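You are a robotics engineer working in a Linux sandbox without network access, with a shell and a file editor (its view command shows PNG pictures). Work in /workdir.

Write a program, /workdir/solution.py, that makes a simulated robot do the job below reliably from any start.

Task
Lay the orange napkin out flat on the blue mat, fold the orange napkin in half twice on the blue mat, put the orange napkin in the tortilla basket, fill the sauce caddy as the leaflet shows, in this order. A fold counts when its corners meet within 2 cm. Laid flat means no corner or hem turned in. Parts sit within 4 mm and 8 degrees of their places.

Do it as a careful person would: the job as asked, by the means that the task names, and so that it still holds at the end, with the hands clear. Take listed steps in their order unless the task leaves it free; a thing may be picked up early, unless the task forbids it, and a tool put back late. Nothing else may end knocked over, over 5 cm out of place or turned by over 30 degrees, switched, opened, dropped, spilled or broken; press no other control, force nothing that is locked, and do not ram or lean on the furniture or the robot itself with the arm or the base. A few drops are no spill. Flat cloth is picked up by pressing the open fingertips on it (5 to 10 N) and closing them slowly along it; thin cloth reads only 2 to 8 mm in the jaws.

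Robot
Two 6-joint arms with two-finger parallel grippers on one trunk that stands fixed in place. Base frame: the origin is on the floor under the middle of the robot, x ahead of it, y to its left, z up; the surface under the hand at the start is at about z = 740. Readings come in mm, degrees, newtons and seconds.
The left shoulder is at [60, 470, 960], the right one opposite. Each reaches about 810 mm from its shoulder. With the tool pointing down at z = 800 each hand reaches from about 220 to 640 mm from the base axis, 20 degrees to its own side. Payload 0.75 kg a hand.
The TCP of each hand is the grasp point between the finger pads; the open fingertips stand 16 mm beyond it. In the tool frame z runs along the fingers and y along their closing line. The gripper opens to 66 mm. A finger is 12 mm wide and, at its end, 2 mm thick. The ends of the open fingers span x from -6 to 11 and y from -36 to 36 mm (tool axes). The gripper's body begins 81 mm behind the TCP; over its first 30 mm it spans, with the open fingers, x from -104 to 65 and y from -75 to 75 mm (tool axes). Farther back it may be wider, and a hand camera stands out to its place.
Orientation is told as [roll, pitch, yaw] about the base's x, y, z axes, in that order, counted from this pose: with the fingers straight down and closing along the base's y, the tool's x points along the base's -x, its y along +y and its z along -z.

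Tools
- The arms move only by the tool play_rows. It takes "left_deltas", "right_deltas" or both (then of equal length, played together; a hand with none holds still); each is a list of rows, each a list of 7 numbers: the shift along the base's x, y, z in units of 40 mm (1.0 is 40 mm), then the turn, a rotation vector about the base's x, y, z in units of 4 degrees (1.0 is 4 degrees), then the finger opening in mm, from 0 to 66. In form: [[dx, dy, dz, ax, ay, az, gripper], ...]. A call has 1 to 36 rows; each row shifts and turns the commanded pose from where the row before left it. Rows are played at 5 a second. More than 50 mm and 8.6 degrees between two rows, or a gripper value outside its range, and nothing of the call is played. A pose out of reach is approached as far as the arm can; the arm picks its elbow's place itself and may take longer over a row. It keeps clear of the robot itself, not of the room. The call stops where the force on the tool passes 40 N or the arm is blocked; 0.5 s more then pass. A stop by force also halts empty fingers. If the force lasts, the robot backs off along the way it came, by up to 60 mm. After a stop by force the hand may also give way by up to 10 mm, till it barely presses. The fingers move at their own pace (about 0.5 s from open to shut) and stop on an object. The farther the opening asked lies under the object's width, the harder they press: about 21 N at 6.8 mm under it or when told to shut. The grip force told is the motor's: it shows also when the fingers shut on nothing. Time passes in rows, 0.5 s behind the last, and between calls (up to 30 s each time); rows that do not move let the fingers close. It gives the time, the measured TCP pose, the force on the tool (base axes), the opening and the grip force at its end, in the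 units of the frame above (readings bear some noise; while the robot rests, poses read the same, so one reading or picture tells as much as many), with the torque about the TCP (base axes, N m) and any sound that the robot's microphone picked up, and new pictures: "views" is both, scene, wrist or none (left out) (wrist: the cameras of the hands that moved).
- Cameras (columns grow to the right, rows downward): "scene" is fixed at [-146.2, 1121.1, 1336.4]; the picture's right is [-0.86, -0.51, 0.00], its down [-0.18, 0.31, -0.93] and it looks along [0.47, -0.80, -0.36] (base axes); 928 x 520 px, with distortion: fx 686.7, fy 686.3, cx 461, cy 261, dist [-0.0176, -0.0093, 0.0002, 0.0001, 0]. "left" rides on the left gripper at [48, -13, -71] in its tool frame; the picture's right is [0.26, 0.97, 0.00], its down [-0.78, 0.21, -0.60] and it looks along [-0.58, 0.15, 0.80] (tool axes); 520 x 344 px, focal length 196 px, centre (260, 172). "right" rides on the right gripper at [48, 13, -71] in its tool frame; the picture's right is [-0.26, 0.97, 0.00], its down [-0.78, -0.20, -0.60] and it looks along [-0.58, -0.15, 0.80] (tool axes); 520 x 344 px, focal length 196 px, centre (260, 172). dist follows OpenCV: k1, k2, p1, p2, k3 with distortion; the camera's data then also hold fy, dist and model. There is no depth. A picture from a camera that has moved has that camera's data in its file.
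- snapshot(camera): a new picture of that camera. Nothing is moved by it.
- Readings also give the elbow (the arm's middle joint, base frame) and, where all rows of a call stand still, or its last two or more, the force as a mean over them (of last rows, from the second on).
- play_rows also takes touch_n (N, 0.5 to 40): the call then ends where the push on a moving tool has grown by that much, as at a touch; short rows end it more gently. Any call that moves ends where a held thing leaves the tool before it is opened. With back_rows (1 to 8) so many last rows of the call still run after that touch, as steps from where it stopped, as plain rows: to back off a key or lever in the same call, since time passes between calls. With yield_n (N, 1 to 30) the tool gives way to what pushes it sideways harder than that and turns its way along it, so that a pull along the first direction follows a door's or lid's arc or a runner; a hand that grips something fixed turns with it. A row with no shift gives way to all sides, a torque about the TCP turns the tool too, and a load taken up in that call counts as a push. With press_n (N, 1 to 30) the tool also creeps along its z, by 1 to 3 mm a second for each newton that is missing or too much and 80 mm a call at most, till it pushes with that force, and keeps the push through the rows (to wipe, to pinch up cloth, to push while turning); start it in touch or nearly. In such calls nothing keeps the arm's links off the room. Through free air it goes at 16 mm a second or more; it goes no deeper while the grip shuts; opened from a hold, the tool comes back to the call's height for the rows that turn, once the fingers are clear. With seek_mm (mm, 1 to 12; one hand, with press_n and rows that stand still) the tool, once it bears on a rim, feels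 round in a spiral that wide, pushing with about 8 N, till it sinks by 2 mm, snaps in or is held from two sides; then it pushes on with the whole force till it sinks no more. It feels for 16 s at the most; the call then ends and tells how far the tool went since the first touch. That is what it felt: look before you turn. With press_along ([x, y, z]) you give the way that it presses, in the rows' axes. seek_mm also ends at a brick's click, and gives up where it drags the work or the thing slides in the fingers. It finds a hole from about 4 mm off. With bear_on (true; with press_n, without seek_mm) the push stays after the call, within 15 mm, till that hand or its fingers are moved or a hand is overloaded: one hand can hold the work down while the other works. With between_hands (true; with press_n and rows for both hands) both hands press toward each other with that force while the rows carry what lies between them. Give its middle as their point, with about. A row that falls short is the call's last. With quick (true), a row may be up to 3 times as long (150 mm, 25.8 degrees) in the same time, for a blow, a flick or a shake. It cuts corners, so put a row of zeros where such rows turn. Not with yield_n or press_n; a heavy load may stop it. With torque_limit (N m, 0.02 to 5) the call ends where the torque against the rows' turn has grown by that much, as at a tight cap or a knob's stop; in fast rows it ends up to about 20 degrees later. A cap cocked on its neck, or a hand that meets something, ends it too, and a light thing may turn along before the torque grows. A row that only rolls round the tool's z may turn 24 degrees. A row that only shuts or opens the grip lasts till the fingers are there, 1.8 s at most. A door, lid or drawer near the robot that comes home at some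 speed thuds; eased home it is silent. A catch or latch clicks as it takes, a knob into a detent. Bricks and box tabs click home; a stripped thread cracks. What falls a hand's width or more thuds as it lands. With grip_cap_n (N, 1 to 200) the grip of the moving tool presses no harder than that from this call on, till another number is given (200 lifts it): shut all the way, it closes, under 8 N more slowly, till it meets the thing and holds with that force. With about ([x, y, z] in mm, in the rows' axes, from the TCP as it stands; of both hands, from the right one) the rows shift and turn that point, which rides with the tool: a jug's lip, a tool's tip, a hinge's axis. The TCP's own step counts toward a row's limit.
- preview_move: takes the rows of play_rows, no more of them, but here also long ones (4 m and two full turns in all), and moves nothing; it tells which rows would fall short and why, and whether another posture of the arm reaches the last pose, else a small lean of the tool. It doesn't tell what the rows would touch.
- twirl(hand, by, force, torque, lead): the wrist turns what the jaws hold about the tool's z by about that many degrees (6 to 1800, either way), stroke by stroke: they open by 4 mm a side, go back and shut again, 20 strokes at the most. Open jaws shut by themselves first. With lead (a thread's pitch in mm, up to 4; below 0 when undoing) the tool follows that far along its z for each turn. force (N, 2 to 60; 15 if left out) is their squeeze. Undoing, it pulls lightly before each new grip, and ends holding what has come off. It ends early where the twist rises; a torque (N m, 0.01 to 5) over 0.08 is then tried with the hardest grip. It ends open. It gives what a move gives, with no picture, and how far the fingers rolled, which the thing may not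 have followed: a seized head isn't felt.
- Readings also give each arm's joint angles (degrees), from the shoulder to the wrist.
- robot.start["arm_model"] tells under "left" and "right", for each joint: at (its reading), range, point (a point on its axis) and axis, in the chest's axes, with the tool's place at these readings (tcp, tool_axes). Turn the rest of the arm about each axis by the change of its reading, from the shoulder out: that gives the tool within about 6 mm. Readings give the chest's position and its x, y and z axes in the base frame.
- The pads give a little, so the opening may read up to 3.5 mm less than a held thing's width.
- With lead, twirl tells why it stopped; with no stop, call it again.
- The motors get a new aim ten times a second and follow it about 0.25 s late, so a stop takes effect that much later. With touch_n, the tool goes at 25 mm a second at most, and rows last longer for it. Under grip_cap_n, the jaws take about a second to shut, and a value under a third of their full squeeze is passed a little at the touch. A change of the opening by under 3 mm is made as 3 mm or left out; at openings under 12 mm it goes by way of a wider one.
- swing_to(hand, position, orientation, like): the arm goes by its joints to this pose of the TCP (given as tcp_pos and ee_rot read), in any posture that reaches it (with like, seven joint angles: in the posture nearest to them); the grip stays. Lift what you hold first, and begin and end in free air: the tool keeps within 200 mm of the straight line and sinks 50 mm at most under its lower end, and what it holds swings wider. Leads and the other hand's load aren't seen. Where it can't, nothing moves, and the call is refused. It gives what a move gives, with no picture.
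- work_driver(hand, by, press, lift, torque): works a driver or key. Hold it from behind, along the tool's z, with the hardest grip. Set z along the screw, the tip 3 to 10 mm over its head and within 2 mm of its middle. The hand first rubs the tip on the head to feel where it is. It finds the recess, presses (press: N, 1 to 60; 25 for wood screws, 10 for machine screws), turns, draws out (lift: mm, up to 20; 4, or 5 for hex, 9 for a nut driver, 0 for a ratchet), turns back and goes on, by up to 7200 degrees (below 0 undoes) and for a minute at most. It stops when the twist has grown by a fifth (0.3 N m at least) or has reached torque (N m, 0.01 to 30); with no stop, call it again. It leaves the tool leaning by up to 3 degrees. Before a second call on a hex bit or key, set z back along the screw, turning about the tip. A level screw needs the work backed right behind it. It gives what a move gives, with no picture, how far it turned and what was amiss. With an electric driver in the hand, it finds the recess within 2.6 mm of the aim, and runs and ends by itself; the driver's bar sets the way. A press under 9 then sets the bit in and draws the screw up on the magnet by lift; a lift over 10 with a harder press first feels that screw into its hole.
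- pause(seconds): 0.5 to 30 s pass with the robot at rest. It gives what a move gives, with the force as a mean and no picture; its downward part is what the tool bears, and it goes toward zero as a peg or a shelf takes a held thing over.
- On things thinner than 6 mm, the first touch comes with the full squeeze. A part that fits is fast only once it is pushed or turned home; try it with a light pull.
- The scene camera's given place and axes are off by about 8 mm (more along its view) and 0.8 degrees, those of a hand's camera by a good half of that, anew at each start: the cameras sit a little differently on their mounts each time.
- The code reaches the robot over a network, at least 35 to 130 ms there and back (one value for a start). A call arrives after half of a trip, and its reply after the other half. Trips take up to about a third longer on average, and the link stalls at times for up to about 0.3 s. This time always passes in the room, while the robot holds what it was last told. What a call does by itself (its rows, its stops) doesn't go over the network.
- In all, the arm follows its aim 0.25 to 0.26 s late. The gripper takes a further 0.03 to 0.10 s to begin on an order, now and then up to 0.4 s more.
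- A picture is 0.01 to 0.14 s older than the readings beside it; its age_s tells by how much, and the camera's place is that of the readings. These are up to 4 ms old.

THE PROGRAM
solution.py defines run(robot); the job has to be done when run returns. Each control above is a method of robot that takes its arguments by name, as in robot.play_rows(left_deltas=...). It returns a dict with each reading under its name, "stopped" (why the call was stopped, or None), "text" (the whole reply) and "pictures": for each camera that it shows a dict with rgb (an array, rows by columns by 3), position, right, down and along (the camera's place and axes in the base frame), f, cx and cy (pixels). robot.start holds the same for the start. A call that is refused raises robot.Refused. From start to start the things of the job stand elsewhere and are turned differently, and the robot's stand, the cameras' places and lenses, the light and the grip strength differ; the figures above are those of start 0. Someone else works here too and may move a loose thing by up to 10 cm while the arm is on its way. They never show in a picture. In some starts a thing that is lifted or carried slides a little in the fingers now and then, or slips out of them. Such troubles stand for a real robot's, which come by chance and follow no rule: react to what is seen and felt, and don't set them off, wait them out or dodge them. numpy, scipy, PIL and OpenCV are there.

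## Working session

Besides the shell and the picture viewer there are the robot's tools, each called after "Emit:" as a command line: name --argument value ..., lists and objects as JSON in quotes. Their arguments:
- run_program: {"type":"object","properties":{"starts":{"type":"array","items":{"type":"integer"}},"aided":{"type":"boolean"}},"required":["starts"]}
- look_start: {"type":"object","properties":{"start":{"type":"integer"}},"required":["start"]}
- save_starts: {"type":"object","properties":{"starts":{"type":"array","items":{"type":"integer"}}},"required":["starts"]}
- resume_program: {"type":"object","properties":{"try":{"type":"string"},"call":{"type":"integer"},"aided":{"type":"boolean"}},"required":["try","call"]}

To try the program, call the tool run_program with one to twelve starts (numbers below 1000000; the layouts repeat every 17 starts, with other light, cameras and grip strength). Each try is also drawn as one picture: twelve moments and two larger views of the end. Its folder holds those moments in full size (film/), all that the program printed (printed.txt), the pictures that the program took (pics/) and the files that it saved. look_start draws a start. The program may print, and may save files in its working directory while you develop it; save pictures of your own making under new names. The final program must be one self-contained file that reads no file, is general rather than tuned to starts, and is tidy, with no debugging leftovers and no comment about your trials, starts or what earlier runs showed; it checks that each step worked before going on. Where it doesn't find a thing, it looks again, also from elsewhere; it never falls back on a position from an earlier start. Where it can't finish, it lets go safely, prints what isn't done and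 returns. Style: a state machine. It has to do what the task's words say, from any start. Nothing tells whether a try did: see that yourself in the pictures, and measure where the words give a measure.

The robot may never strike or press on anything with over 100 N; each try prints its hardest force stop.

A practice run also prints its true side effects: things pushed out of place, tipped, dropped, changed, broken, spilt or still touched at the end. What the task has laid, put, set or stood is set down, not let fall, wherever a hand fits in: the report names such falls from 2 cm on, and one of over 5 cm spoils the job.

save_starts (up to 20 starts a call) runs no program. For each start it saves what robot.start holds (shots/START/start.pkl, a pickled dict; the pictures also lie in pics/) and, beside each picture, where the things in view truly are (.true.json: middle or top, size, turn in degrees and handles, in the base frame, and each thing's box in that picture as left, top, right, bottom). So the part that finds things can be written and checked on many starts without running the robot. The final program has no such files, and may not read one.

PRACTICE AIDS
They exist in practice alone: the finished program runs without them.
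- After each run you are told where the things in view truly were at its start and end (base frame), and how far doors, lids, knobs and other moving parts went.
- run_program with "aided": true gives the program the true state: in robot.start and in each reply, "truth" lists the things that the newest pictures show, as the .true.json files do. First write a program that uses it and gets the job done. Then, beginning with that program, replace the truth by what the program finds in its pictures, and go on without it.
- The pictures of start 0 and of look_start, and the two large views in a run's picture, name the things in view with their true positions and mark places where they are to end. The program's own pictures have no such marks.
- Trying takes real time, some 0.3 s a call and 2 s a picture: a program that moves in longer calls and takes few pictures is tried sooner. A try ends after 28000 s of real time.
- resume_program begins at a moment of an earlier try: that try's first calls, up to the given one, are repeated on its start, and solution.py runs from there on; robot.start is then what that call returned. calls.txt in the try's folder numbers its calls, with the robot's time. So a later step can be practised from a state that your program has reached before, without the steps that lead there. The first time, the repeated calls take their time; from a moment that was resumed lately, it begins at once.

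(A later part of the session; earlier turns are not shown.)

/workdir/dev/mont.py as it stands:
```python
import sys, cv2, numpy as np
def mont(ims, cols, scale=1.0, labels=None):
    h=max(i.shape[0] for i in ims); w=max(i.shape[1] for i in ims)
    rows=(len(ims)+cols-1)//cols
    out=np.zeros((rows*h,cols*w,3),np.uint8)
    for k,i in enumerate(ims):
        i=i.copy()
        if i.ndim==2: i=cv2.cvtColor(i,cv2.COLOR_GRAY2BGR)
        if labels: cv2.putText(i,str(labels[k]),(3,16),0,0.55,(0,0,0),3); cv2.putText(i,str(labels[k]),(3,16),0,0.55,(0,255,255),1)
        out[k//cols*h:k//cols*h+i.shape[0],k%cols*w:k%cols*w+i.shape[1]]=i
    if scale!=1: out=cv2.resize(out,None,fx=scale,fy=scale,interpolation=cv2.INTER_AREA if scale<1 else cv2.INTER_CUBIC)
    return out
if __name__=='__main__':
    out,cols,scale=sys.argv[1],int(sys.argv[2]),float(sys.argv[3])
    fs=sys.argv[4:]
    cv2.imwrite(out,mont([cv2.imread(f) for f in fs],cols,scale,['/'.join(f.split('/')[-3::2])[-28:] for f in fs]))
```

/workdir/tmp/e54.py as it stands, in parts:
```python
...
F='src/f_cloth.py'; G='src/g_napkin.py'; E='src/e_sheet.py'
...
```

```bash
cd /workdir; python3 dev/ev.py 058 105 106 107 108 109 110 111 112 113 114 115 116 fold
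```

```text
--- 105 
  fold_once#258 Ll-1,-0 Lr-2,1 NN [275:50 h1,11] 
  fold_twice#275 strips[-2,-1,1,2] N[18,1][16,-1] strips[14,13,0,4] Ll1,1 ridge20.5[-0.1,-2.2] strips[13,14,0,4] N[-12,-1][-13,-3] strips[0,1,4,2] took2.5[0.8,-0.8,0.6] Lr1,3 Lr0,2 rN+ bare100.0,w2.5 [337:25 q21] 
  put_away#337 lS+ [350:26 b12]
--- 106 
  fold_once#123 Ll2,0 Lr-3,1 Lr-2,1 NN [145:49 h7,13] 
  fold_twice#145 strips[6,-1,0,5] N[9,-3][16,-5] strips[16,14,0,0] Ll5,-1 Ll-1,2 ridge20.4[-0.3,-0.7] strips[14,14,0,0] N[-13,1][-13,-1] strips[2,0,2,0] took2.4[-0.1,-0.1,0.3] Lr1,6 Lr5,2 Lr1,1 rN+ bare100.0,w2.4 [220:26 q14] 
  put_away#220 lS+ [235:25 b9]
--- 107 
  fold_once#105 Ll2,3 Lr-1,-1 NN [122:50 h2,4] 
  fold_twice#122 strips[0,0,2,5] N[14,-2][15,-4] strips[10,14,2,4] N[5,-1][1,-3] strips[13,16,2,4] Ll3,-1 Ll-2,0 ridge20.7[1.3,1.1] strips[12,16,2,3] N[-11,0][-16,-2] strips[0,0,2,2] took3.4[2.3,-2.1,1.1] Lr1,2 rN+ bare100.0,w3.4 [189:25 q12] 
  put_away#189 lS+ [204:24 b12]
--- 108 
  fold_once#181 Ll2,1 Lr-0,0 NN [198:50 h8,9] 
  fold_twice#198 strips[2,3,3,2] N[13,2][12,-1] strips[10,10,4,4] N[4,1][6,-1] strips[16,17,4,2] Ll-0,-1 ridge23.0[2.0,-1.7] strips[15,16,4,2] N[-14,2][-16,0] strips[2,4,4,2] took2.8[-1.2,1.7,-0.2] Lr-0,7 Lr1,-1 rN+ bare100.0,w2.8 [268:26 q8] 
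  put_away#268 lS+ [283:24 b13]
--- 109 
  fold_once#196 Ll-1,-2 Lr2,-5 Lr-2,-1 NN [220:49 h7,9] 
  fold_twice#220 strips[3,2,2,3] N[12,0][13,-2] strips[14,12,4,0] Ll-0,-5 Ll-2,-0 ridge21.5[0.6,-2.7] strips[13,12,4,1] N[-12,3][-12,1] strips[2,2,4,4] took0.0[0.5,0.5,0.4] [273:48 h8,17] 
  fold_twice#274 strips[3,2,4,6] N[12,-1][12,-3] strips[16,11,3,2] N[-1,1][4,-1] strips[16,14,2,1] Ll-2,-4 Ll-0,0 ridge21.0[0.6,0.8] strips[16,13,3,2] N[-15,2][-12,0] strips[3,3,3,3] took2.8[-1.5,1.0,0.2] Lr4,4 Lr-0,2 rN+ bare100.0,w2.8 [353:25 q18] 
  put_away#353 lS+ [368:32 b20]
--- 110 
  fold_once#161 Ll1,-0 Lr-1,-0 NN [178:51 h4,13] 
  fold_twice#178 strips[0,2,6,0] N[15,6][14,4] strips[10,10,2,0] N[6,2][5,-0] strips[16,14,2,0] Ll-1,2 ridge20.4[-0.4,-2.0] strips[16,13,2,0] N[-15,2][-12,0] strips[2,2,2,2] took0.0[-1.3,2.3,0.9] [237:50 h4,9] 
  fold_twice#238 strips[1,2,4,0] N[14,4][13,2] strips[16,16,2,0] Ll-1,-0 ridge23.1[2.4,-0.8] strips[15,16,3,0] N[-14,3][-15,1] strips[1,1,2,2] took2.6[2.0,-1.5,-0.6] Lr2,2 rN+ bare100.0,w2.6 [291:26 q14] 
  put_away#291 lS+ [304:24 b10]
--- 111 
  fold_once#106 Ll-4,-3 Lr-1,1 Ll2,0 Lr-0,-1 NN [130:50 h7,7] 
  fold_twice#130 strips[3,2,2,4] N[12,-1][12,-3] strips[9,12,4,4] N[6,1][2,-1] strips[14,16,4,3] Ll1,-1 ridge23.2[2.3,-2.9] strips[12,16,3,3] N[-11,1][-15,-1] strips[3,3,1,4] took1.5[2.6,-0.3,-0.1] Lr1,3 Lr-1,-2 rN+ bare100.0,w1.5 [197:31 q135] 
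  fold_once#247 Ll2,-2 Lr-0,-0 NN [265:49 h13,19] 
  fold_twice#265 strips[2,8,5,2] N[14,3][7,1] strips[16,15,5,2] Ll0,1 ridge20.1[-1.3,-2.2] strips[16,15,4,2] N[-14,3][-14,1] strips[2,2,0,4] took0.0[-0.8,-0.7,0.1] [314:49 h5,10] 
  fold_twice#315 strips[2,2,0,4] N[13,-2][13,-4] strips[15,12,0,2] Ll0,-0 ridge22.8[1.9,-0.9] strips[15,10,0,3] N[-14,-1][-10,-3] strips[2,2,0,4] took3.4[2.6,-2.0,-0.1] Lr-0,1 rN+ bare100.0,w3.4 [370:26 q14] 
  fold_once#459 Ll-3,-3 Lr-1,-0 Ll1,2 Lr-0,1 NN [482:50 h3,9] 
  fold_twice#482 strips[2,1,2,5] N[14,-2][14,-4] strips[12,12,2,4] Ll-1,1 ridge20.9[0.2,1.1] strips[12,12,2,4] N[-10,-0][-11,-2] strips[1,1,1,4] took1.9[-1.1,-0.4,-1.1] Lr-3,6 Lr1,-0 rN+ bare100.0,w1.9 [541:26 q17] 
  put_away#541 lS+ [556:24 b15]
--- 112 
  fold_once#111 Ll-0,0 Lr-2,1 NN [128:50 h5,22] 
  fold_twice#128 strips[0,0,0,3] N[15,-1][15,-3] strips[14,14,1,4] Ll2,4 Ll0,0 ridge20.7[0.7,-3.8] strips[14,14,0,4] N[-13,-3][-13,-5] strips[0,0,4,0] took2.5[1.4,-1.6,0.1] Lr1,2 rN+ bare100.0,w2.5 [189:25 q32] 
  put_away#189 lS+ [202:24 b16]
--- 113 
  fold_once#130 Ll0,-1 Lr-1,1 NN [147:51 h2,8] 
  fold_twice#147 strips[3,2,6,1] N[12,5][13,3] strips[14,14,6,4] Ll-0,-4 Ll1,-0 ridge20.4[0.5,-0.0] strips[12,14,4,4] N[-11,2][-13,-0] strips[2,3,3,2] took3.1[-1.3,-1.0,-0.9] Lr-0,7 Lr-2,-2 rN+ bare100.0,w3.1 [216:25 q11] 
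  put_away#216 lS+ [229:25 b12]
--- 114 
  fold_once#114 Ll-3,-4 Lr5,-1 Ll0,0 Lr-0,0 NN [138:49 h4,30] 
  fold_twice#138 strips[2,2,3,2] N[13,2][13,-0] strips[14,8,4,0] N[1,3][8,1] strips[17,14,4,0] Ll-3,-2 ridge20.9[3.1,2.0] strips[16,12,4,2] N[-15,3][-11,1] strips[2,3,3,0] took2.2[0.3,1.0,-0.8] Lr2,7 Lr-1,-2 Lr-2,-1 rN+ bare100.0,w2.2 [211:24 q30] 
  put_away#211 lS+ [224:26 b50] 
  fold_once#312 Ll1,0 Lr-1,-0 NN [330:49 h16,30] 
  fold_twice#330 strips[4,1,0,6] N[11,-4][14,-6] strips[4,4,0,2] N[11,-1][10,-3] strips[30,16,3,1] N[-14,3][-0,1] strips[4,14,4,4] N[12,1][0,-1] strips[11,14,0,4] Ll2,3 Ll-2,-4 Ll4,3 ridge20.9[1.3,1.6] strips[8,12,2,5] N[-8,-1][-11,-3] strips[4,2,5,2] took0.0[0.2,-2.3,1.9] [422:47 h5,21] 
  fold_twice#422 strips[6,-1,4,11] N[9,-4][16,-6] strips[13,16,4,2] Ll-2,-0 ridge20.9[0.3,0.2] strips[10,16,6,2] N[-9,4][-15,2] strips[6,1,2,2] N[-5,2][0,-0] strips[5,2,4,2] took2.2[-1.5,-1.0,1.9] Lr-0,0 rN+ bare100.0,w2.2 [490:25 q43]
--- 115 
  fold_once#104 Ll2,3 Lr1,0 NN [122:50 h4,14] 
  fold_twice#122 strips[2,2,2,8] N[13,-4][12,-6] strips[10,16,4,8] N[4,-2][-1,-4] strips[12,15,4,4] Ll2,0 ridge22.2[1.8,-2.3] strips[10,14,4,4] N[-8,2][-14,-0] strips[2,2,2,4] took2.3[0.4,1.1,-0.8] Lr-0,5 Lr1,2 rN+ bare100.0,w2.3 [192:26 q26]
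--- 116 
  fold_once#170 Ll-1,-2 Lr-0,1 NN [188:50 h6,12] 
  fold_twice#188 strips[2,2,6,3] N[12,3][12,1] strips[12,12,3,2] Ll1,2 ridge21.4[-0.9,-3.1] strips[12,11,2,2] N[-11,1][-10,-1] strips[2,2,2,3] took0.0[-0.6,0.8,-0.3] [236:49 h3,15] 
  fold_twice#237 strips[4,2,1,3] N[12,-1][13,-3] strips[16,13,0,2] Ll1,-0 ridge20.9[2.4,-3.3] strips[15,13,0,2] N[-14,-0][-12,-2] strips[2,2,3,4] took3.1[1.5,0.6,-0.4] Lr4,7 Lr1,1 rN+ bare100.0,w3.1 [297:26 q28] 
  fold_once#436 Ll3,1 Lr0,-1 Ll0,2 Lr1,1 NN [457:51 h6,16] 
  fold_twice#457 strips[-1,-2,2,4] N[16,-1][17,-3] strips[12,5,1,10] N[3,-6][10,-8] strips[16,20,4,0] N[-2,5][-5,3] strips[17,16,2,2] Ll-1,0 ridge20.9[1.0,-0.5] strips[16,16,1,2] N[-15,0][-14,-2] strips[1,2,2,4] took0.0[-0.7,-4.0,-0.9] [519:50 h1,12] 
  fold_twice#519 strips[0,3,2,5] N[15,-1][12,-3] strips[17,16,1,2] Ll0,3 ridge20.9[-1.7,-1.9] strips[17,16,1,2] N[-16,-0][-15,-2] strips[-1,1,3,4] took0.0[-0.6,0.8,-0.6]
```

```bash
cd /workdir; for s in 105 112 114 115 116 109; do echo "-- $s"; grep -E '^== (look|inbasket|neat)' runs/058_start$s/dev.txt | grep -B1 -A0 -E 'check_halved|check_folded|inbasket|neat' | cut -c1-260 | sed 's/hem=\[[^]]*\]//' | head -14; done
```

```text
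-- 105
== look st=spread area=97.0 sides=[299.7,299.6,295.7,286.3] blunt=[3.5,6.1,4.2,8.9]  C[[283,121,743],[559,118,751],[589,-151,754],[303,-174,749]] P[271,276,287,296,388,409] D410 o0.97
== look st=check_halved area=49.7 sides=[297.9,152.8,297.0,149.1] blunt=[3.0,6.5,2.2,3.9]  C[[315,118,746],[321,109,743],[317,-177,745],[316,-176,751]] P[1,11,285,286,294,295] D295 o0.48
== look st=check_folded area=24.9 sides=[150.6,148.1,146.8,152.0] blunt=[3.4,6.3,5.6,5.4]  C[[343,-71,748],[324,-64,750],[322,-72,750],[323,-73,755]] P[1,8,9,20,20,21] D21 o0.25
== neat strips=[3.0,5.0] 
== inbasket area=25.5 sides=[154.4,152.0,148.7,149.7] off=85.3 C[[341,299,756],[333,295,768],[339,289,768],[338,301,770]] P[4,8,8,9,10,12] D16 o0.25
== neat strips=[4.5,10.5] 
-- 112
== look st=spread area=95.9 sides=[288.3,294.3,292.1,285.5] blunt=[4.6,6.1,1.3,5.3]  C[[296,139,749],[275,-141,749],[564,-166,751],[564,119,750]] P[269,281,285,290,389,406] D406 o0.95
== look st=check_halved area=49.7 sides=[299.1,145.0,298.9,147.0] blunt=[4.3,4.5,3.0,3.9]  C[[312,104,752],[315,-162,744],[316,-184,743],[312,109,743]] P[5,22,266,271,288,293] D293 o0.5
== look st=check_folded area=25.3 sides=[148.2,152.4,147.5,152.7] blunt=[3.7,5.9,4.6,1.1]  C[[329,-50,750],[332,-79,748],[317,-80,745],[322,-72,750]] P[9,12,15,23,29,32] D33 o0.26
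== neat strips=[4.5,4.5] 
== inbasket area=24.5 sides=[145.7,150.9,147.1,147.8] off=85.5 C[[300,284,754],[312,287,760],[302,275,759],[302,283,760]] P[2,8,9,11,12,16] D16 o0.25
== neat strips=[6.5,4.5] 
-- 114
== look st=spread area=98.0 sides=[296.4,289.0,294.9,300.3] blunt=[6.7,2.9,3.2,3.0]  C[[559,103,743],[562,-188,747],[290,-213,750],[271,78,752]] P[273,289,291,292,394,415] D415 o0.97
== look st=check_halved area=49.1 sides=[296.2,150.7,295.0,146.9] blunt=[7.5,2.3,6.5,2.9]  C[[313,113,743],[338,-178,745],[308,-182,747],[315,109,753]] P[4,30,288,291,292,295] D295 o0.5
== look st=check_folded area=23.6 sides=[143.4,147.2,148.5,145.0] blunt=[7.1,14.6,4.8,3.4]  C[[339,-84,768],[337,-90,763],[345,-82,781],[320,-66,745]] P[6,6,11,26,29,30] D47 o0.25
== neat strips=[9.0,5.5] 
== inbasket area=25.6 sides=[162.8,146.4,152.3,148.2] off=98.3 C[[335,239,773],[338,233,769],[328,282,781],[312,241,749]] P[7,23,27,44,44,50] D54 o0.26
--
== look st=spread area=94.6 sides=[290.4,288.0,294.1,290.4] blunt=[3.8,6.2,4.3,5.3]  C[[567,-183,743],[561,105,748],[289,118,746],[284,-169,744]] P[272,283,287,288,390,410] D410 o0.95
== look st=check_halved area=49.2 sides=[300.0,144.9,299.1,147.0] blunt=[5.7,14.4,5.4,1.8]  C[[325,-192,748],[339,100,744],[309,103,744],[316,-179,751]] P[16,30,280,282,292,295] D295 o0.48
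== look st=check_halved area=47.0 sides=[286.4,142.9,296.9,142.2] blunt=[10.9,4.6,5.6,3.3]  C[[325,-191,748],[334,88,749],[331,84,764],[324,-170,752]] P[5,21,254,258,275,279] D279 o0.48
== look st=check_folded area=25.3 sides=[152.9,145.8,155.2,150.9] blunt=[7.5,4.3,6.1,7.4]  C[[321,-98,745],[351,-78,749],[358,-76,750],[342,-97,752]] P[7,21,21,26,36,43] D43 o0.26
== neat strips=[18.5,12.0] 
-- 115
== look st=spread area=96.0 sides=[291.3,296.4,285.2,298.0] blunt=[4.1,4.7,1.9,1.7]  C[[590,-165,755],[569,125,746],[273,97,743],[312,-185,748]] P[279,285,291,297,403,411] D411 o0.95
== look st=check_halved area=50.2 sides=[299.0,151.0,295.1,152.5] blunt=[3.6,7.2,4.7,4.0]  C[[317,-186,745],[320,112,743],[316,113,744],[311,-173,750]] P[4,14,285,286,298,299] D299 o0.49
== look st=check_folded area=26.2 sides=[156.1,158.0,152.3,149.7] blunt=[8.3,9.0,16.0,6.0]  C[[313,-68,746],[322,-66,746],[327,-50,745],[319,-43,752]] P[9,11,17,23,23,26] D26 o0.27
-- 116
== look st=spread area=96.6 sides=[292.9,301.0,288.9,295.1] blunt=[7.8,4.2,8.8,7.1]  C[[552,124,753],[278,124,743],[273,-164,743],[556,-155,756]] P[274,279,283,288,394,401] D401 o0.95
== look st=check_halved area=50.3 sides=[301.3,149.5,295.1,150.4] blunt=[8.3,2.4,0.7,6.3]  C[[312,117,743],[313,105,744],[311,-183,751],[313,-177,745]] P[6,12,282,288,294,300] D300 o0.5
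== look st=check_halved area=49.3 sides=[294.6,149.7,293.0,149.2] blunt=[3.0,4.9,1.6,2.6]  C[[310,113,743],[315,99,746],[310,-177,749],[313,-177,744]] P[3,15,276,276,290,290] D290 o0.49
== look st=check_folded area=26.4 sides=[150.1,158.4,153.5,154.9] blunt=[4.8,5.9,11.6,2.3]  C[[322,-77,749],[333,-66,744],[307,-76,748],[309,-75,743]] P[2,13,15,16,26,28] D28 o0.27
--
== look st=spread area=98.1 sides=[299.0,291.6,295.1,296.2] blunt=[0.6,7.5,6.6,8.1]  C[[275,134,746],[278,-158,749],[554,-159,754],[560,125,755]] P[276,284,285,292,400,405] D405 o0.97
== look st=check_halved area=50.8 sides=[303.9,149.2,300.4,147.0] blunt=[2.4,4.8,1.1,4.5]  C[[308,113,745],[306,-175,751],[320,-183,743],[313,109,744]] P[6,16,284,288,292,296] D296 o0.5
== look st=check_halved area=50.1 sides=[305.2,150.9,298.7,148.9] blunt=[5.3,11.0,1.3,4.7]  C[[312,104,751],[326,-179,749],[315,-184,743],[311,103,746]] P[1,12,282,283,287,288] D288 o0.49
-- 109
== look st=spread area=97.2 sides=[290.7,299.7,295.1,301.5] blunt=[8.9,6.1,7.3,7.4]  C[[620,112,755],[341,117,751],[331,-168,754],[612,-176,756]] P[279,281,285,288,399,402] D402 o0.99
== look st=check_halved area=48.8 sides=[295.0,151.0,293.4,147.0] blunt=[6.1,5.2,4.1,1.0]  C[[323,108,743],[326,99,753],[324,-183,758],[330,-186,743]] P[7,9,282,285,291,294] D294 o0.48
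== look st=check_halved area=48.4 sides=[290.5,149.9,293.0,149.0] blunt=[7.6,8.8,3.2,1.4]  C[[320,102,743],[325,96,754],[318,-174,758],[331,-185,743]] P[8,17,270,276,281,287] D287 o0.49
== look st=check_folded area=24.7 sides=[148.5,149.6,149.1,149.3] blunt=[3.5,8.3,8.2,3.9]  C[[332,-79,754],[339,-64,750],[331,-72,770],[327,-77,746]] P[5,6,7,11,17,18] D25 o0.26
== neat strips=[4.5,5.0] 
== inbasket area=32.0 sides=[156.0,188.6,166.2,165.0] off=114.5 C[[345,233,766],[338,244,750],[334,248,774],[338,228,761]] P[6,9,13,16,19,20] D25 o0.25
```

```bash
cd /workdir; cat dev/tops.py | head -30; python3 dev/ev.py 058 105 106 107 108 109 110 111 112 113 114 115 116 spread
```

```text
"top views at look marks: tops.py PREFIX 48#97 48#108 ... [half=170] [res=1.1] [cols=4]"
exec(open('/workdir/dev/lib.py').read())
o=dict(half=170,res=1.15,cols=4); o.update({a.split('=')[0]:float(a.split('=')[1]) for a in sys.argv[2:] if '=' in a}); R={}; I=[]
for a in sys.argv[2:]:
    if '=' in a: continue
    s,ns=a.split('#'); r=R.setdefault(s,None) or Run(f'{sys.argv[1]}_start{s}'); R[s]=r
    for n in ns.split(','):
        n=min(m for m in r.at('look')+r.at('inbasket') if m>=int(n)); V=[r.view(*x) for x in r.raws if n-1<=x[0]<=n and x[1] in HANDS]; c=r.corners[n]
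        sh=Sheet(V,r.mat,c.mean(0)); sh=Sheet(V,r.mat,sh.middle if sh.area else c.mean(0),half=260); im=draw_sheet(sh,V,None,res=o['res'],half=o['half']); m=sh.origin+260
        for i,p in enumerate(c):
            q=(int((m[1]+o['half']-p[1])/o['res']),int((m[0]+o['half']-p[0])/o['res'])); cv2.circle(im,q,3,[(0,0,255),(255,0,0),(0,255,255),(255,0,255)][i],-1); cv2.putText(im,'%d'%(p[2]-742),(q[0]+4,q[1]+(-5,12)[i%2]),0,0.33,(255,255,255),1)
        cv2.putText(im,f'{s}#{n}',(2,12),0,0.45,(255,255,255),1); I.append(im)
k=int(o['cols']); I+=[I[0]*0]*(-len(I)%k); cv2.imwrite('/workdir/tmp/a.png',np.vstack([np.hstack(I[i:i+k]) for i in range(0,len(I),k)]))
--- 105 [33:0] ONE lN+ [46:28] hem68/41 NN T216 [61:30] hem42/34 NN T230 [77:40] hem100/-36 NN T164 [92:54] hem188/-0 EE T263 [107:82] hem296/-91 EE T268 [122:98 bl2,9,4,11] SKl[-5.6,-7.6,-1.5]r[2.0,2.6,1.4] [132:99 bl3,8,4,10] hem288/1 EE T269 [149:97 bl9,5,8,6] SKl[1.6,-1.2,2.6]r[-0.4,0.6,0.4] [159:97 bl9,5,7,6] hem290/2 EE T266 [176:93 bl3,5,4,10] SKl[0.9,2.3,-0.9] [186:94 bl4,5,4,10] hem296/4 lE+ rE- rv-1.5 rE+ T270 [207:95 bl7,2,16,4] SKr[-1.1,-1.4,-1.5] [217:97 bl6,3,10,4] SKr[0.9,-1.5,-1.4] [227:97 bl6,1,9,4] hem292/-3 lE+ rE- rv5.5 rE+ T269 [248:97 bl4,12,4,9] SKr[-0.1,-1.2,-2.0] [258:97 bl4,6,4,9] once wice away
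--- 106 [33:0] ONE lN+ [48:30] hem38/40 NN T171 [64:50] hem160/-0 NN T197 [77:64] hem268/3 EE T247 [92:94 bl2,1,6,3] hem306/-4 lE- rE+ rv4.0 lE+ T270 [113:92 bl1,2,2,9] SKl[-0.3,2.6,-0.5] [123:95 bl0,2,2,6] once wice away
--- 107 [33:0] ONE lN+ [48:41] hem100/4 lE+ rE- rv6.0 rE- rv9.5 rE+ T139 [78:69] hem220/-15 EE T228 [95:96 bl8,2,3,2] SKl[2.1,-2.5,1.6] [105:96 bl7,2,3,2] once wice away
--- 108 [33:0] ONE lN+ [48:27] hem0/43 NN T247 [64:48] hem194/-63 EE T250 [79:95 bl3,2,10,4] SKr[-0.2,0.4,0.2] [89:96 bl4,1,17,5] hem284/-0 lE- rE+ rv8.0 lE+ T259 [112:91 bl6,15,5,7] hem210/0 EE SLIP [127:93 bl3,14,5,9] hem162/7 EE T259 [144:97 bl3,14,5,9] SKl[1.7,4.3,0.6]r[-0.7,-1.3,-1.1] [154:98 bl3,11,4,9] SKr[0.9,1.4,2.0] [164:98 bl3,11,5,9] hem278/-1 EE T260 [181:98 bl3,9,8,7] once wice away
--- 109 [33:0] ONE lN+ [46:27] hem68/72 NN T260 [62:43] hem192/-50 EE T268 [78:78] hem274/-19 EE T258 [93:98 bl6,15,9,4] SKr[0.7,-0.3,1.3] [103:98 bl6,11,9,5] SKr[0.6,1.0,1.2] [113:98 bl7,11,8,4] hem282/2 EE T244 [129:90 bl5,8,6,14] hem292/4 EE T268 [144:95 bl15,3,5,4] SKl[-0.2,1.0,-0.1] [154:96 bl12,4,6,6] hem280/1 EE T253 [171:91 bl11,4,10,13] hem306/-93 EE T270 [186:96 bl9,5,11,12] SKl[2.0,2.0,0.5]r[-4.5,6.9,-1.5] [196:97 bl9,6,7,7] once wice wice away [370:0] ONE lN- lN+ [392:16] ONE lN+ [405:14] hem0/22 NN T120 [419:14] hem0/-6 NN T129 [435:14] hem0/5 NN T128 [451:14] ONE lN+ [464:14] ONE lN+ [475:13] ONE lN+ [488:25] hem24/55 NN T238 [504:31] hem182/-3 NN T134
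--- 110 [33:0] ONE lN+ [48:28] hem0/47 NN T261 [62:55] hem206/67 EE T211 [78:84] hem292/-88 lE+ rE- rv1.0 rE+ T266 [101:96 bl19,4,1,4] SKl[2.2,-3.3,2.4] [111:96 bl10,4,2,4] SKl[1.7,-2.8,1.9] [121:96 bl8,4,2,4] hem266/1 EE T266 [136:96 bl4,4,1,8] SKl[0.6,-1.8,1.9] [146:96 bl4,4,1,8] hem300/-2 EE T270 [161:96 bl6,3,3,4] once wice wice away
--- 111 [33:7] ONE lN- lN+ [51:32] hem156/55 NN T262 [67:53] hem212/64 EE T268 [84:97 bl3,4,4,2] hem300/1 lE+ rE- rv4.5 rE- rv1.0 rE- UNTAKEN [106:96 bl4,5,3,2] once wice [200:31] hem90/-51 NN T166 [215:63] hem254/93 EE T270 [232:91 bl5,3,4,4] hem296/2 EE T270 [247:96 bl5,3,6,5] once wice wice [373:26] ONE rN+ [384:35] hem90/-64 NN T231 [398:50] hem220/15 EE T239 [415:85] hem272/3 EE T263 [432:98 bl4,6,3,8] SKl[1.6,1.2,1.8] [442:98 bl4,7,4,8] hem284/-1 EE T264 [459:99 bl5,6,3,4] once wice away
--- 112 [33:6] ONE lN+ [47:26] hem0/59 NN T241 [63:35] hem138/41 NN T214 [79:74] hem270/12 EE T253 [96:82] hem296/-89 EE T263 [111:96 bl5,6,1,5] once wice away
--- 113 [33:0] ONE lN+ [46:32] hem88/65 NN T263 [63:47] hem204/-42 EE T267 [80:83] hem300/83 EE T268 [97:90 bl5,3,9,3] hem286/-3 lE+ rE- rv3.0 rE+ T270 [120:101 bl4,7,1,8] SKl[0.7,-0.1,2.5]r[1.9,0.3,1.0] [130:101 bl4,7,1,5] once wice away
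--- 114 [33:0] ONE lN- lN+ [51:41] hem182/-11 EE SLIP [67:31] hem0/0 NN T262 [83:41] hem148/-40 EE T230 [99:83] hem284/-6 EE T269 [114:98 bl7,3,3,3] once wice away [226:0] ONE lN+ [241:31] hem32/69 NN T262 [257:44] hem240/-59 EE T266 [275:95 bl5,7,1,12] SKl[-4.6,-4.6,-1.3] [285:96 bl4,8,2,5] SKr[3.2,2.6,2.7] [295:96 bl4,7,1,6] hem292/3 EE T268 [312:95 bl4,6,4,5] once wice wice [493:25] ONE rN+ [506:34] hem112/-14 NN T263 [522:37] hem150/58 lN+ rN- rN+ T219 [545:64] hem230/81 EE T270
--- 115 [33:0] ONE lN+ [46:33] hem66/48 NN T255 [60:44] hem232/58 lE- rE- rv-20.0 rv0.0 lE+ rE- rv0.0 rE- UNTAKEN [86:43] hem260/-64 EE T268 [104:96 bl4,5,2,2] once wice [195:26] ONE rN+ [206:29] hem74/-39 NN T249 [220:29] hem110/2 NN T243 [236:25] hem116/14 NN T233 [250:23] ONE lN+ [263:21] hem40/42 NN T211 [280:36] hem30/-33 NN T256 [296:62] hem234/67 EE T253 [312:78] hem218/-80 NN T262 [325:76] hem276/13 EE T257 [342:94 bl13,1,8,3] SKl[1.6,-0.4,0.3]r[-8.0,12.2,-1.7] [352:94 bl13,0,5,4] hem300/-88 EE T268 [368:94 bl14,5,8,1] SKl[2.5,-0.5,3.7]r[1.0,-0.1,1.4] [378:94 bl12,5,4,1] SKl[3.8,-4.8,2.8] [388:94 bl12,4,3,1] hem278/-4 EE T266 [403:96 bl15,3,6,2] SKl[1.2,2.0,0.5] [413:96 bl12,3,6,2] hem290/-90 EE T266 [433:94 bl11,4,9,6] hem298/-93 EE T270 [451:96 bl20,6,8,5] SKl[1.6,-2.0,4.3] [461:96 bl17,6,7,5] hem264/-3 EE T264 [476:93 bl21,6,2,2] hem296/4 EE T270
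--- 116 [33:0] ONE lN+ [46:30] hem94/49 NN T256 [62:70] hem252/-73 EE T271 [79:96 bl3,4,6,7] SKl[0.2,-0.1,-1.7] [89:96 bl3,3,6,7] hem300/0 lE- rE+ rv-1.0 lE+ T268 [112:98 bl3,3,2,7] hem300/-88 lE+ rE- rv-1.0 rE+ T270 [135:98 bl3,5,11,19] SKl[0.4,-0.8,3.3]r[-0.3,-2.8,-1.2] [145:99 bl3,4,6,15] SKl[-1.7,-0.1,-1.4] [155:99 bl4,5,7,10] hem288/5 EE T269 [170:97 bl8,4,9,7] once wice wice [300:26] ONE rN+ [311:28] hem150/-64 NN T252 [325:47] hem218/40 EE T204 [342:93 bl5,1,18,2] hem290/-5 EE T270 [357:97 bl4,10,2,8] SKr[1.2,-0.1,0.0] [367:98 bl3,13,1,9] hem268/1 EE T269 [384:96 bl3,11,5,6] SKr[1.2,0.0,0.5] [394:96 bl3,15,3,7] hem298/1 EE T267 [411:90 bl6,4,14,6] hem302/-3 EE T270 [426:98 bl1,10,6,9] SKl[-0.8,-0.1,0.3]r[2.1,1.4,0.5] [436:98 bl1,8,7,8] once wice wice
```

```bash
cd /workdir; python3 dev/tops.py 058 105#258,275 112#111,128 114#114,138,312,330 res=0.85 half=170 cols=4
```

```text
(no output)
```

View /workdir/tmp/a.png

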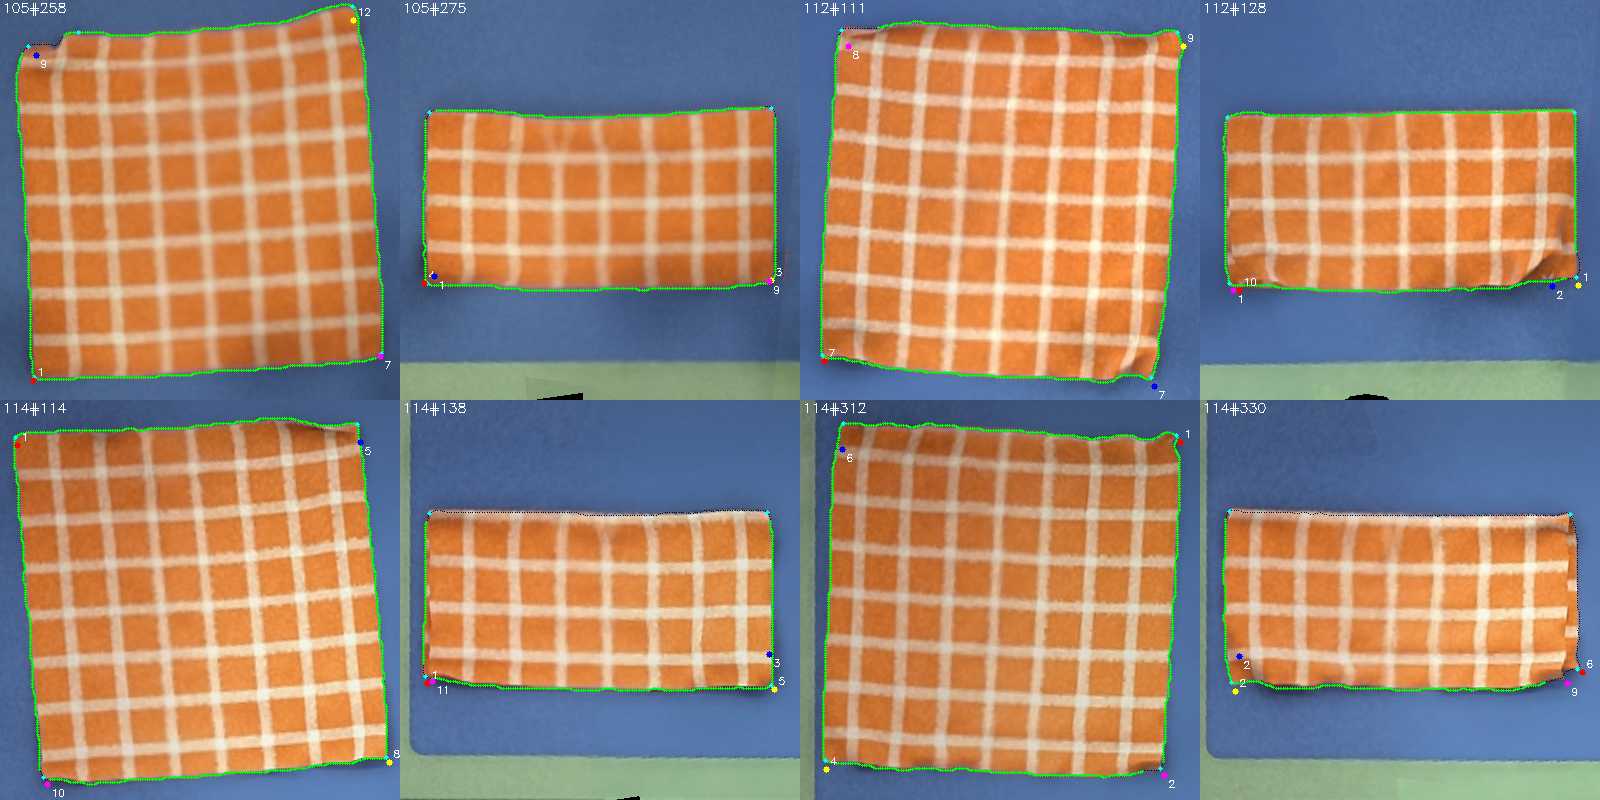

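```bash
cd /workdir; cat dev/lib.py | head -60; cat > dev/t80.py <<'E'
"which corner is out after each fold"
import glob,re,numpy as np,sys
norm=np.linalg.norm
for d in sorted(sum([glob.glob(f'/workdir/runs/{p}_start*') for p in sys.argv[1:]],[])):
    out='';H=None;F=None
    for l in open(d+'/dev.txt'):
        if not l.startswith('=='): continue
        m=re.search(r' C(\[\[.*?\]\])',l)
        if l.startswith('== neat'): out+=' n'+str(np.round(eval(l.split('=')[-1])).astype(int).tolist()).replace(' ','')
        if not m or not l.startswith(('== look','== inbasket')): continue
        C=np.array(eval(m.group(1)),float); P=lambda C:norm(C[:,None,:2]-C[None,:,:2],axis=-1).max()
        if 'st=spread' in l: F=C; fresh=True
        if 'check_halved' in l and fresh:
            o=np.argsort(F[:,0]); near=o[:2][np.argsort(-F[o[:2],1])]; far=o[2:][np.argsort(-F[o[2:],1])]
            order=[near[0],far[0],far[1],near[1]]; fresh=False  # layers bottom to top after fold 2
            out+=f"\n{d[-12:].replace('_start','/')} z{(F[order,2]-742).astype(int).tolist()} H "
        if 'check_halved' in l:
            Q=C[order]; out+=f"L{(Q[1]-Q[0])[:2].astype(int).tolist()}z{int(Q[0,2]-742)} R{(Q[2]-Q[3])[:2].astype(int).tolist()}z{int(Q[3,2]-742)} ".replace(', ',',')
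        if 'check_folded' in l:
            Q=C[order]; a=np.radians(-33); R=np.array([[np.cos(a),np.sin(a)],[-np.sin(a),np.cos(a)]]); q=Q[:,:2]@R.T; q-=np.median(q,0)
            out+=f"| Q{P(C):.0f} {q.round().astype(int).tolist()}".replace(', ',',')
        if 'inbasket' in l: out+=f" B{P(C):.0f}"
    print(out,end='')
E
python3 dev/t80.py 054 057 058
```

```text
import glob, pickle, json, sys, os
for _f in sorted(glob.glob('/workdir/src/[a-y]_*.py')): exec(compile(open(_f).read(),_f,'exec'))
sys.path.insert(0,'/workdir/dev')
from mont import mont
np.set_printoptions(precision=1,suppress=True,linewidth=200)
def start_of(s): return pickle.load(open(f'/workdir/shots/{s}/start.pkl','rb'))
def truth(s):
    T={}
    for c in ['scene','left','right']:
        for t in json.load(open(f'/workdir/shots/{s%17}/pics/000_{c}.true.json'))['things']:
            T[t['name']+('T' if 'top' in t else '')]=t
    return T
def read_log(d):
    f=open(glob.glob(f'/workdir/runs/{d}')[0]+'/log.pkl','rb'); L=[]
    while True:
        try: L.append(pickle.load(f))
        except Exception: return L
def dec(p): return dict(p,rgb=np.ascontiguousarray(cv2.imdecode(np.frombuffer(p['rgb'],np.uint8),1)[...,::-1]))
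class Run:
    "replays a log: views[(call,cam)], marks"
    def __init__(s,d):
        s.dir=glob.glob(f'/workdir/runs/{d}')[0]; s.L=read_log(d); s.num=int(s.dir.split('start')[1].split('_')[0]); s.marks=[(n,k) for n,name,k,r in s.L if name=='mark']
        cal=[k for n,k in s.marks if '_arms' in k]
        st=s.L[0][3]
        if 'arm_model' not in st: st=start_of(s.num%17)
        s.arms={h:Arm(h,st) for h in HANDS}
        if cal:
            for h in HANDS: s.arms[h].errors=cal[-1]['_arms'][h]
            s.mat=cal[-1]['mat']
        s.raws={}; s.corners={}; s.replies={}; s.poses={}; c=None
        for n,name,k,r in s.L:
            if name=='mark': continue
            s.replies[n]=r
            if 'left_tcp_pos' in r:
                for a in s.arms.values(): a.note(r)
            s.poses[n]={h:a.pose() for h,a in s.arms.items()}
            for t in r.get('truth') or []:
                if 'napkin' in t['name']: c=np.array(t['own_corners'])
            s.corners[n]=c
            for cam,p in r['pictures'].items(): s.raws[n,cam]=s.arms[cam].raw(p) if cam in HANDS else p
    def view(s,n,cam):
        p=dec(s.raws[n,cam])
        return s.arms[cam].view(p) if cam in HANDS else View(p,np.c_[p['right'],p['down'],p['along']],p['position'])
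    def bgr(s,n,cam): return np.ascontiguousarray(dec(s.raws[n,cam])['rgb'][...,::-1])
    def at(s,name): return [n for n,k in s.marks if k['name']==name]
def topview(v,x0=200,x1=720,y0=-320,y1=280,res=1.5,z=744):
    X,Y=np.meshgrid(np.arange(x1,x0,-res),np.arange(y1,y0,-res),indexing='ij')
    px=v.project(np.stack([X,Y,np.full_like(X,z)],-1)).astype(np.float32)
    im=cv2.remap(np.ascontiguousarray(v.rgb[...,::-1]),px[...,0],px[...,1],cv2.INTER_LINEAR)
    return im,(lambda p:(int(round((y1-p[1])/res)),int(round((x1-p[0])/res))))
def draw_sheet(sh,views,corners=None,res=1.4,half=250,extra=None):
    c=sh.origin+ (sh.mask.shape[0]-1)*CELL/2
    acc=0;W=0
    X,Y=np.meshgrid(c[0]+np.arange(half,-half,-res),c[1]+np.arange(half,-half,-res),indexing="ij"); G=np.stack([X,Y,X*0+743.5],-1)
    for v in views:
        px=v.project(G); w=v.sees(px)*(norm(v.project(G+[1,0,0])-px)*norm(v.project(G+[0,1,0])-px))**4; px=px.astype(np.float32)
        acc=acc+w[...,None]*cv2.remap(np.ascontiguousarray(v.rgb[...,::-1]),px[...,0],px[...,1],cv2.INTER_LINEAR); W=W+w
    im=(acc/(W[...,None]+1e-15)).astype(np.uint8); f=lambda p:(int(round((c[1]+half-p[1])/res)),int(round((c[0]+half-p[0])/res)))
    if sh.area:
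        for p,h in zip(sh.outline,sh.hem): cv2.circle(im,f(p),1 if h else 0,(0,255,0) if h else (0,0,0),-1)

/054/81 z[8, 9, 5, 15] H L[3,4]z16 R[-1,-6]z17 | Q36 [[7,16],[-7,-7],[-13,-15],[8,7]]
/054/81 z[1, 1, 1, 1] H L[2,1]z2 R[10,7]z8 | Q21 [[-10,11],[0,0],[0,0],[2,-7]] B29
/054/82 z[1, 13, 1, 1] H L[-1,-3]z1 R[9,-5]z1 | Q20 [[-8,4],[-4,1],[4,-2],[11,-1]] B20
/054/83 z[1, 23, 12, 5] H L[7,4]z1 R[5,2]z7 | Q18 [[-10,3],[-4,-3],[7,-1],[4,1]] B14
/054/84 z[5, 1, 5, 3] H L[7,10]z6 R[6,5]z9 | Q139 [[-24,-31],[24,86],[45,31],[-24,-45]]
/054/84 z[1, 1, 8, 10] H L[4,7]z1 R[5,3]z13 | Q26 [[-14,18],[5,-1],[3,0],[-3,0]] B28
/054/85 z[1, 1, 1, 1] H L[1,-13]z8 R[8,-5]z1 | Q50 [[4,12],[-4,-1],[-7,-10],[42,1]]
/054/85 z[1, 12, 7, 1] H L[-1,-7]z1 R[4,-8]z4 
/054/86 z[1, 10, 9, 5] H L[3,4]z1 R[0,3]z8 | Q42 [[15,9],[18,3],[-15,-3],[-22,-11]]
/054/86 z[10, 4, 1, 15] H L[-2,10]z12 R[0,8]z26 | Q29 [[-10,0],[-8,-20],[8,0],[13,0]] B34
/054/87 z[4, 1, 12, 1] H L[7,-4]z4 R[4,-4]z1 | Q61 [[9,35],[-9,-11],[-24,-16],[11,11]]
/054/88 z[1, 14, 12, 3] H L[2,4]z1 R[2,0]z6 | Q44 [[2,40],[1,1],[-1,-4],[-4,-1]] B41
/054/90 z[6, 4, 11, 13] H L[3,-3]z7 R[-1,-3]z16 | Q114 [[-3,-10],[3,44],[47,10],[-59,-32]]
/054/90 z[3, 15, 15, 6] H L[1,3]z6 R[1,0]z11 L[-11,2]z7 R[-9,3]z8 
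/054/91 z[1, 6, 13, 8] H L[6,6]z1 R[6,3]z9 
/054/91 z[6, 13, 16, 1] H L[3,1]z10 R[-1,-3]z4 
057/101 z[1, 10, 1, 2] H L[1,-2]z5 R[3,-4]z3 | Q17 [[0,15],[8,1],[-6,-1],[0,-1]] B9
057/102 z[1, 3, 5, 1] H L[1,-1]z4 R[5,-10]z1 | Q10 [[6,1],[2,-1],[-2,-5],[-4,2]] B23
057/103 z[1, 11, 11, 5] H L[2,3]z2 R[2,6]z7 
/057/93 z[1, 3, 1, 6] H L[4,4]z1 R[-4,2]z9 | Q19 [[7,14],[-3,1],[-5,-2],[3,-1]] B24
/057/94 z[5, 11, 7, 1] H L[4,-2]z8 R[7,-6]z2 
/057/96 z[1, 2, 12, 1] H L[-1,7]z2 R[2,3]z3 | Q11 [[1,8],[-1,2],[1,-2],[-1,-3]] B4
/057/98 z[1, 12, 12, 5] H L[5,6]z1 R[5,2]z9 | Q110 [[-40,13],[51,1],[40,-22],[-59,-1]]
/057/99 z[1, 15, 9, 1] H L[5,-3]z1 R[3,-5]z1 L[2,-6]z1 R[6,-10]z1 | Q9 [[-4,4],[-1,-2],[1,-3],[3,2]] B26
058/105 z[1, 9, 12, 7] H L[6,-9]z4 R[1,-1]z9 | Q21 [[16,8],[-3,4],[-1,-4],[1,-4]] n[3,5] B12 n[4,10]
058/106 z[1, 1, 5, 1] H L[-6,-12]z5 R[4,-6]z2 | Q14 [[2,6],[4,4],[-7,-4],[-2,-5]] n[2,4] B9 n[4,10]
058/107 z[11, 5, 3, 12] H L[2,1]z13 R[1,-4]z14 | Q12 [[-1,9],[0,0],[0,-2],[4,0]] n[0,6] B12 n[0,12]
058/108 z[1, 12, 5, 1] H L[7,-4]z1 R[1,-9]z1 | Q8 [[-2,2],[2,-2],[-2,-4],[4,2]] n[4,4] B13 n[4,4]
058/109 z[9, 13, 14, 12] H L[-3,9]z11 R[6,-3]z16 L[-5,6]z12 R[13,-11]z16 | Q18 [[1,14],[3,-3],[-2,-4],[-1,3]] n[4,5] B20
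058/110 z[3, 11, 13, 3] H L[5,12]z1 R[3,2]z2 L[0,9]z4 R[-4,-1]z9 | Q14 [[0,10],[3,1],[-4,-2],[0,-1]] n[2,5] B10 n[0,-2]
058/111 z[9, 4, 2, 1] H L[6,-3]z2 R[2,-7]z2 | Q135 [[-58,-2],[75,17],[53,-38],[-53,2]]
058/111 z[10, 2, 14, 7] H L[3,19]z10 R[-10,8]z10 L[-1,10]z10 R[5,-1]z7 | Q14 [[2,8],[3,2],[-2,-4],[-8,-2]]
058/111 z[10, 11, 7, 1] H L[1,-3]z12 R[5,-8]z4 | Q17 [[-7,9],[0,-3],[0,-6],[2,3]] n[6,10] B15 n[6,10]
058/112 z[7, 8, 9, 7] H L[0,5]z10 R[1,-22]z2 | Q32 [[-6,22],[0,0],[0,-9],[12,0]] n[4,4] B16 n[6,4]
058/113 z[1, 10, 2, 1] H L[0,-2]z6 R[3,-7]z1 | Q11 [[-1,3],[3,4],[0,-6],[0,-3]] n[5,3] B12 n[6,6]
058/114 z[10, 1, 5, 8] H L[-2,4]z11 R[30,4]z5 | Q30 [[-27,2],[-1,-2],[1,-8],[3,3]] n[9,6] B50
058/114 z[4, 6, 1, 2] H L[30,-3]z2 R[9,-13]z9 L[3,4]z22 R[1,-21]z10 | Q43 [[3,16],[-1,10],[-16,-23],[1,-10]] n[18,12]
058/115 z[1, 4, 13, 6] H L[4,-1]z2 R[6,-13]z8 | Q26 [[1,8],[5,-8],[-1,-15],[-10,10]]
058/116 z[1, 11, 14, 1] H L[-1,12]z2 R[2,6]z9 L[-5,14]z4 R[3,0]z7 | Q28 [[9,18],[6,3],[-6,-3],[-7,-5]]
058/116 z[4, 13, 12, 7] H L[5,-4]z3 R[14,-8]z9 L[-1,-1]z9 R[-11,-5]z7 
```

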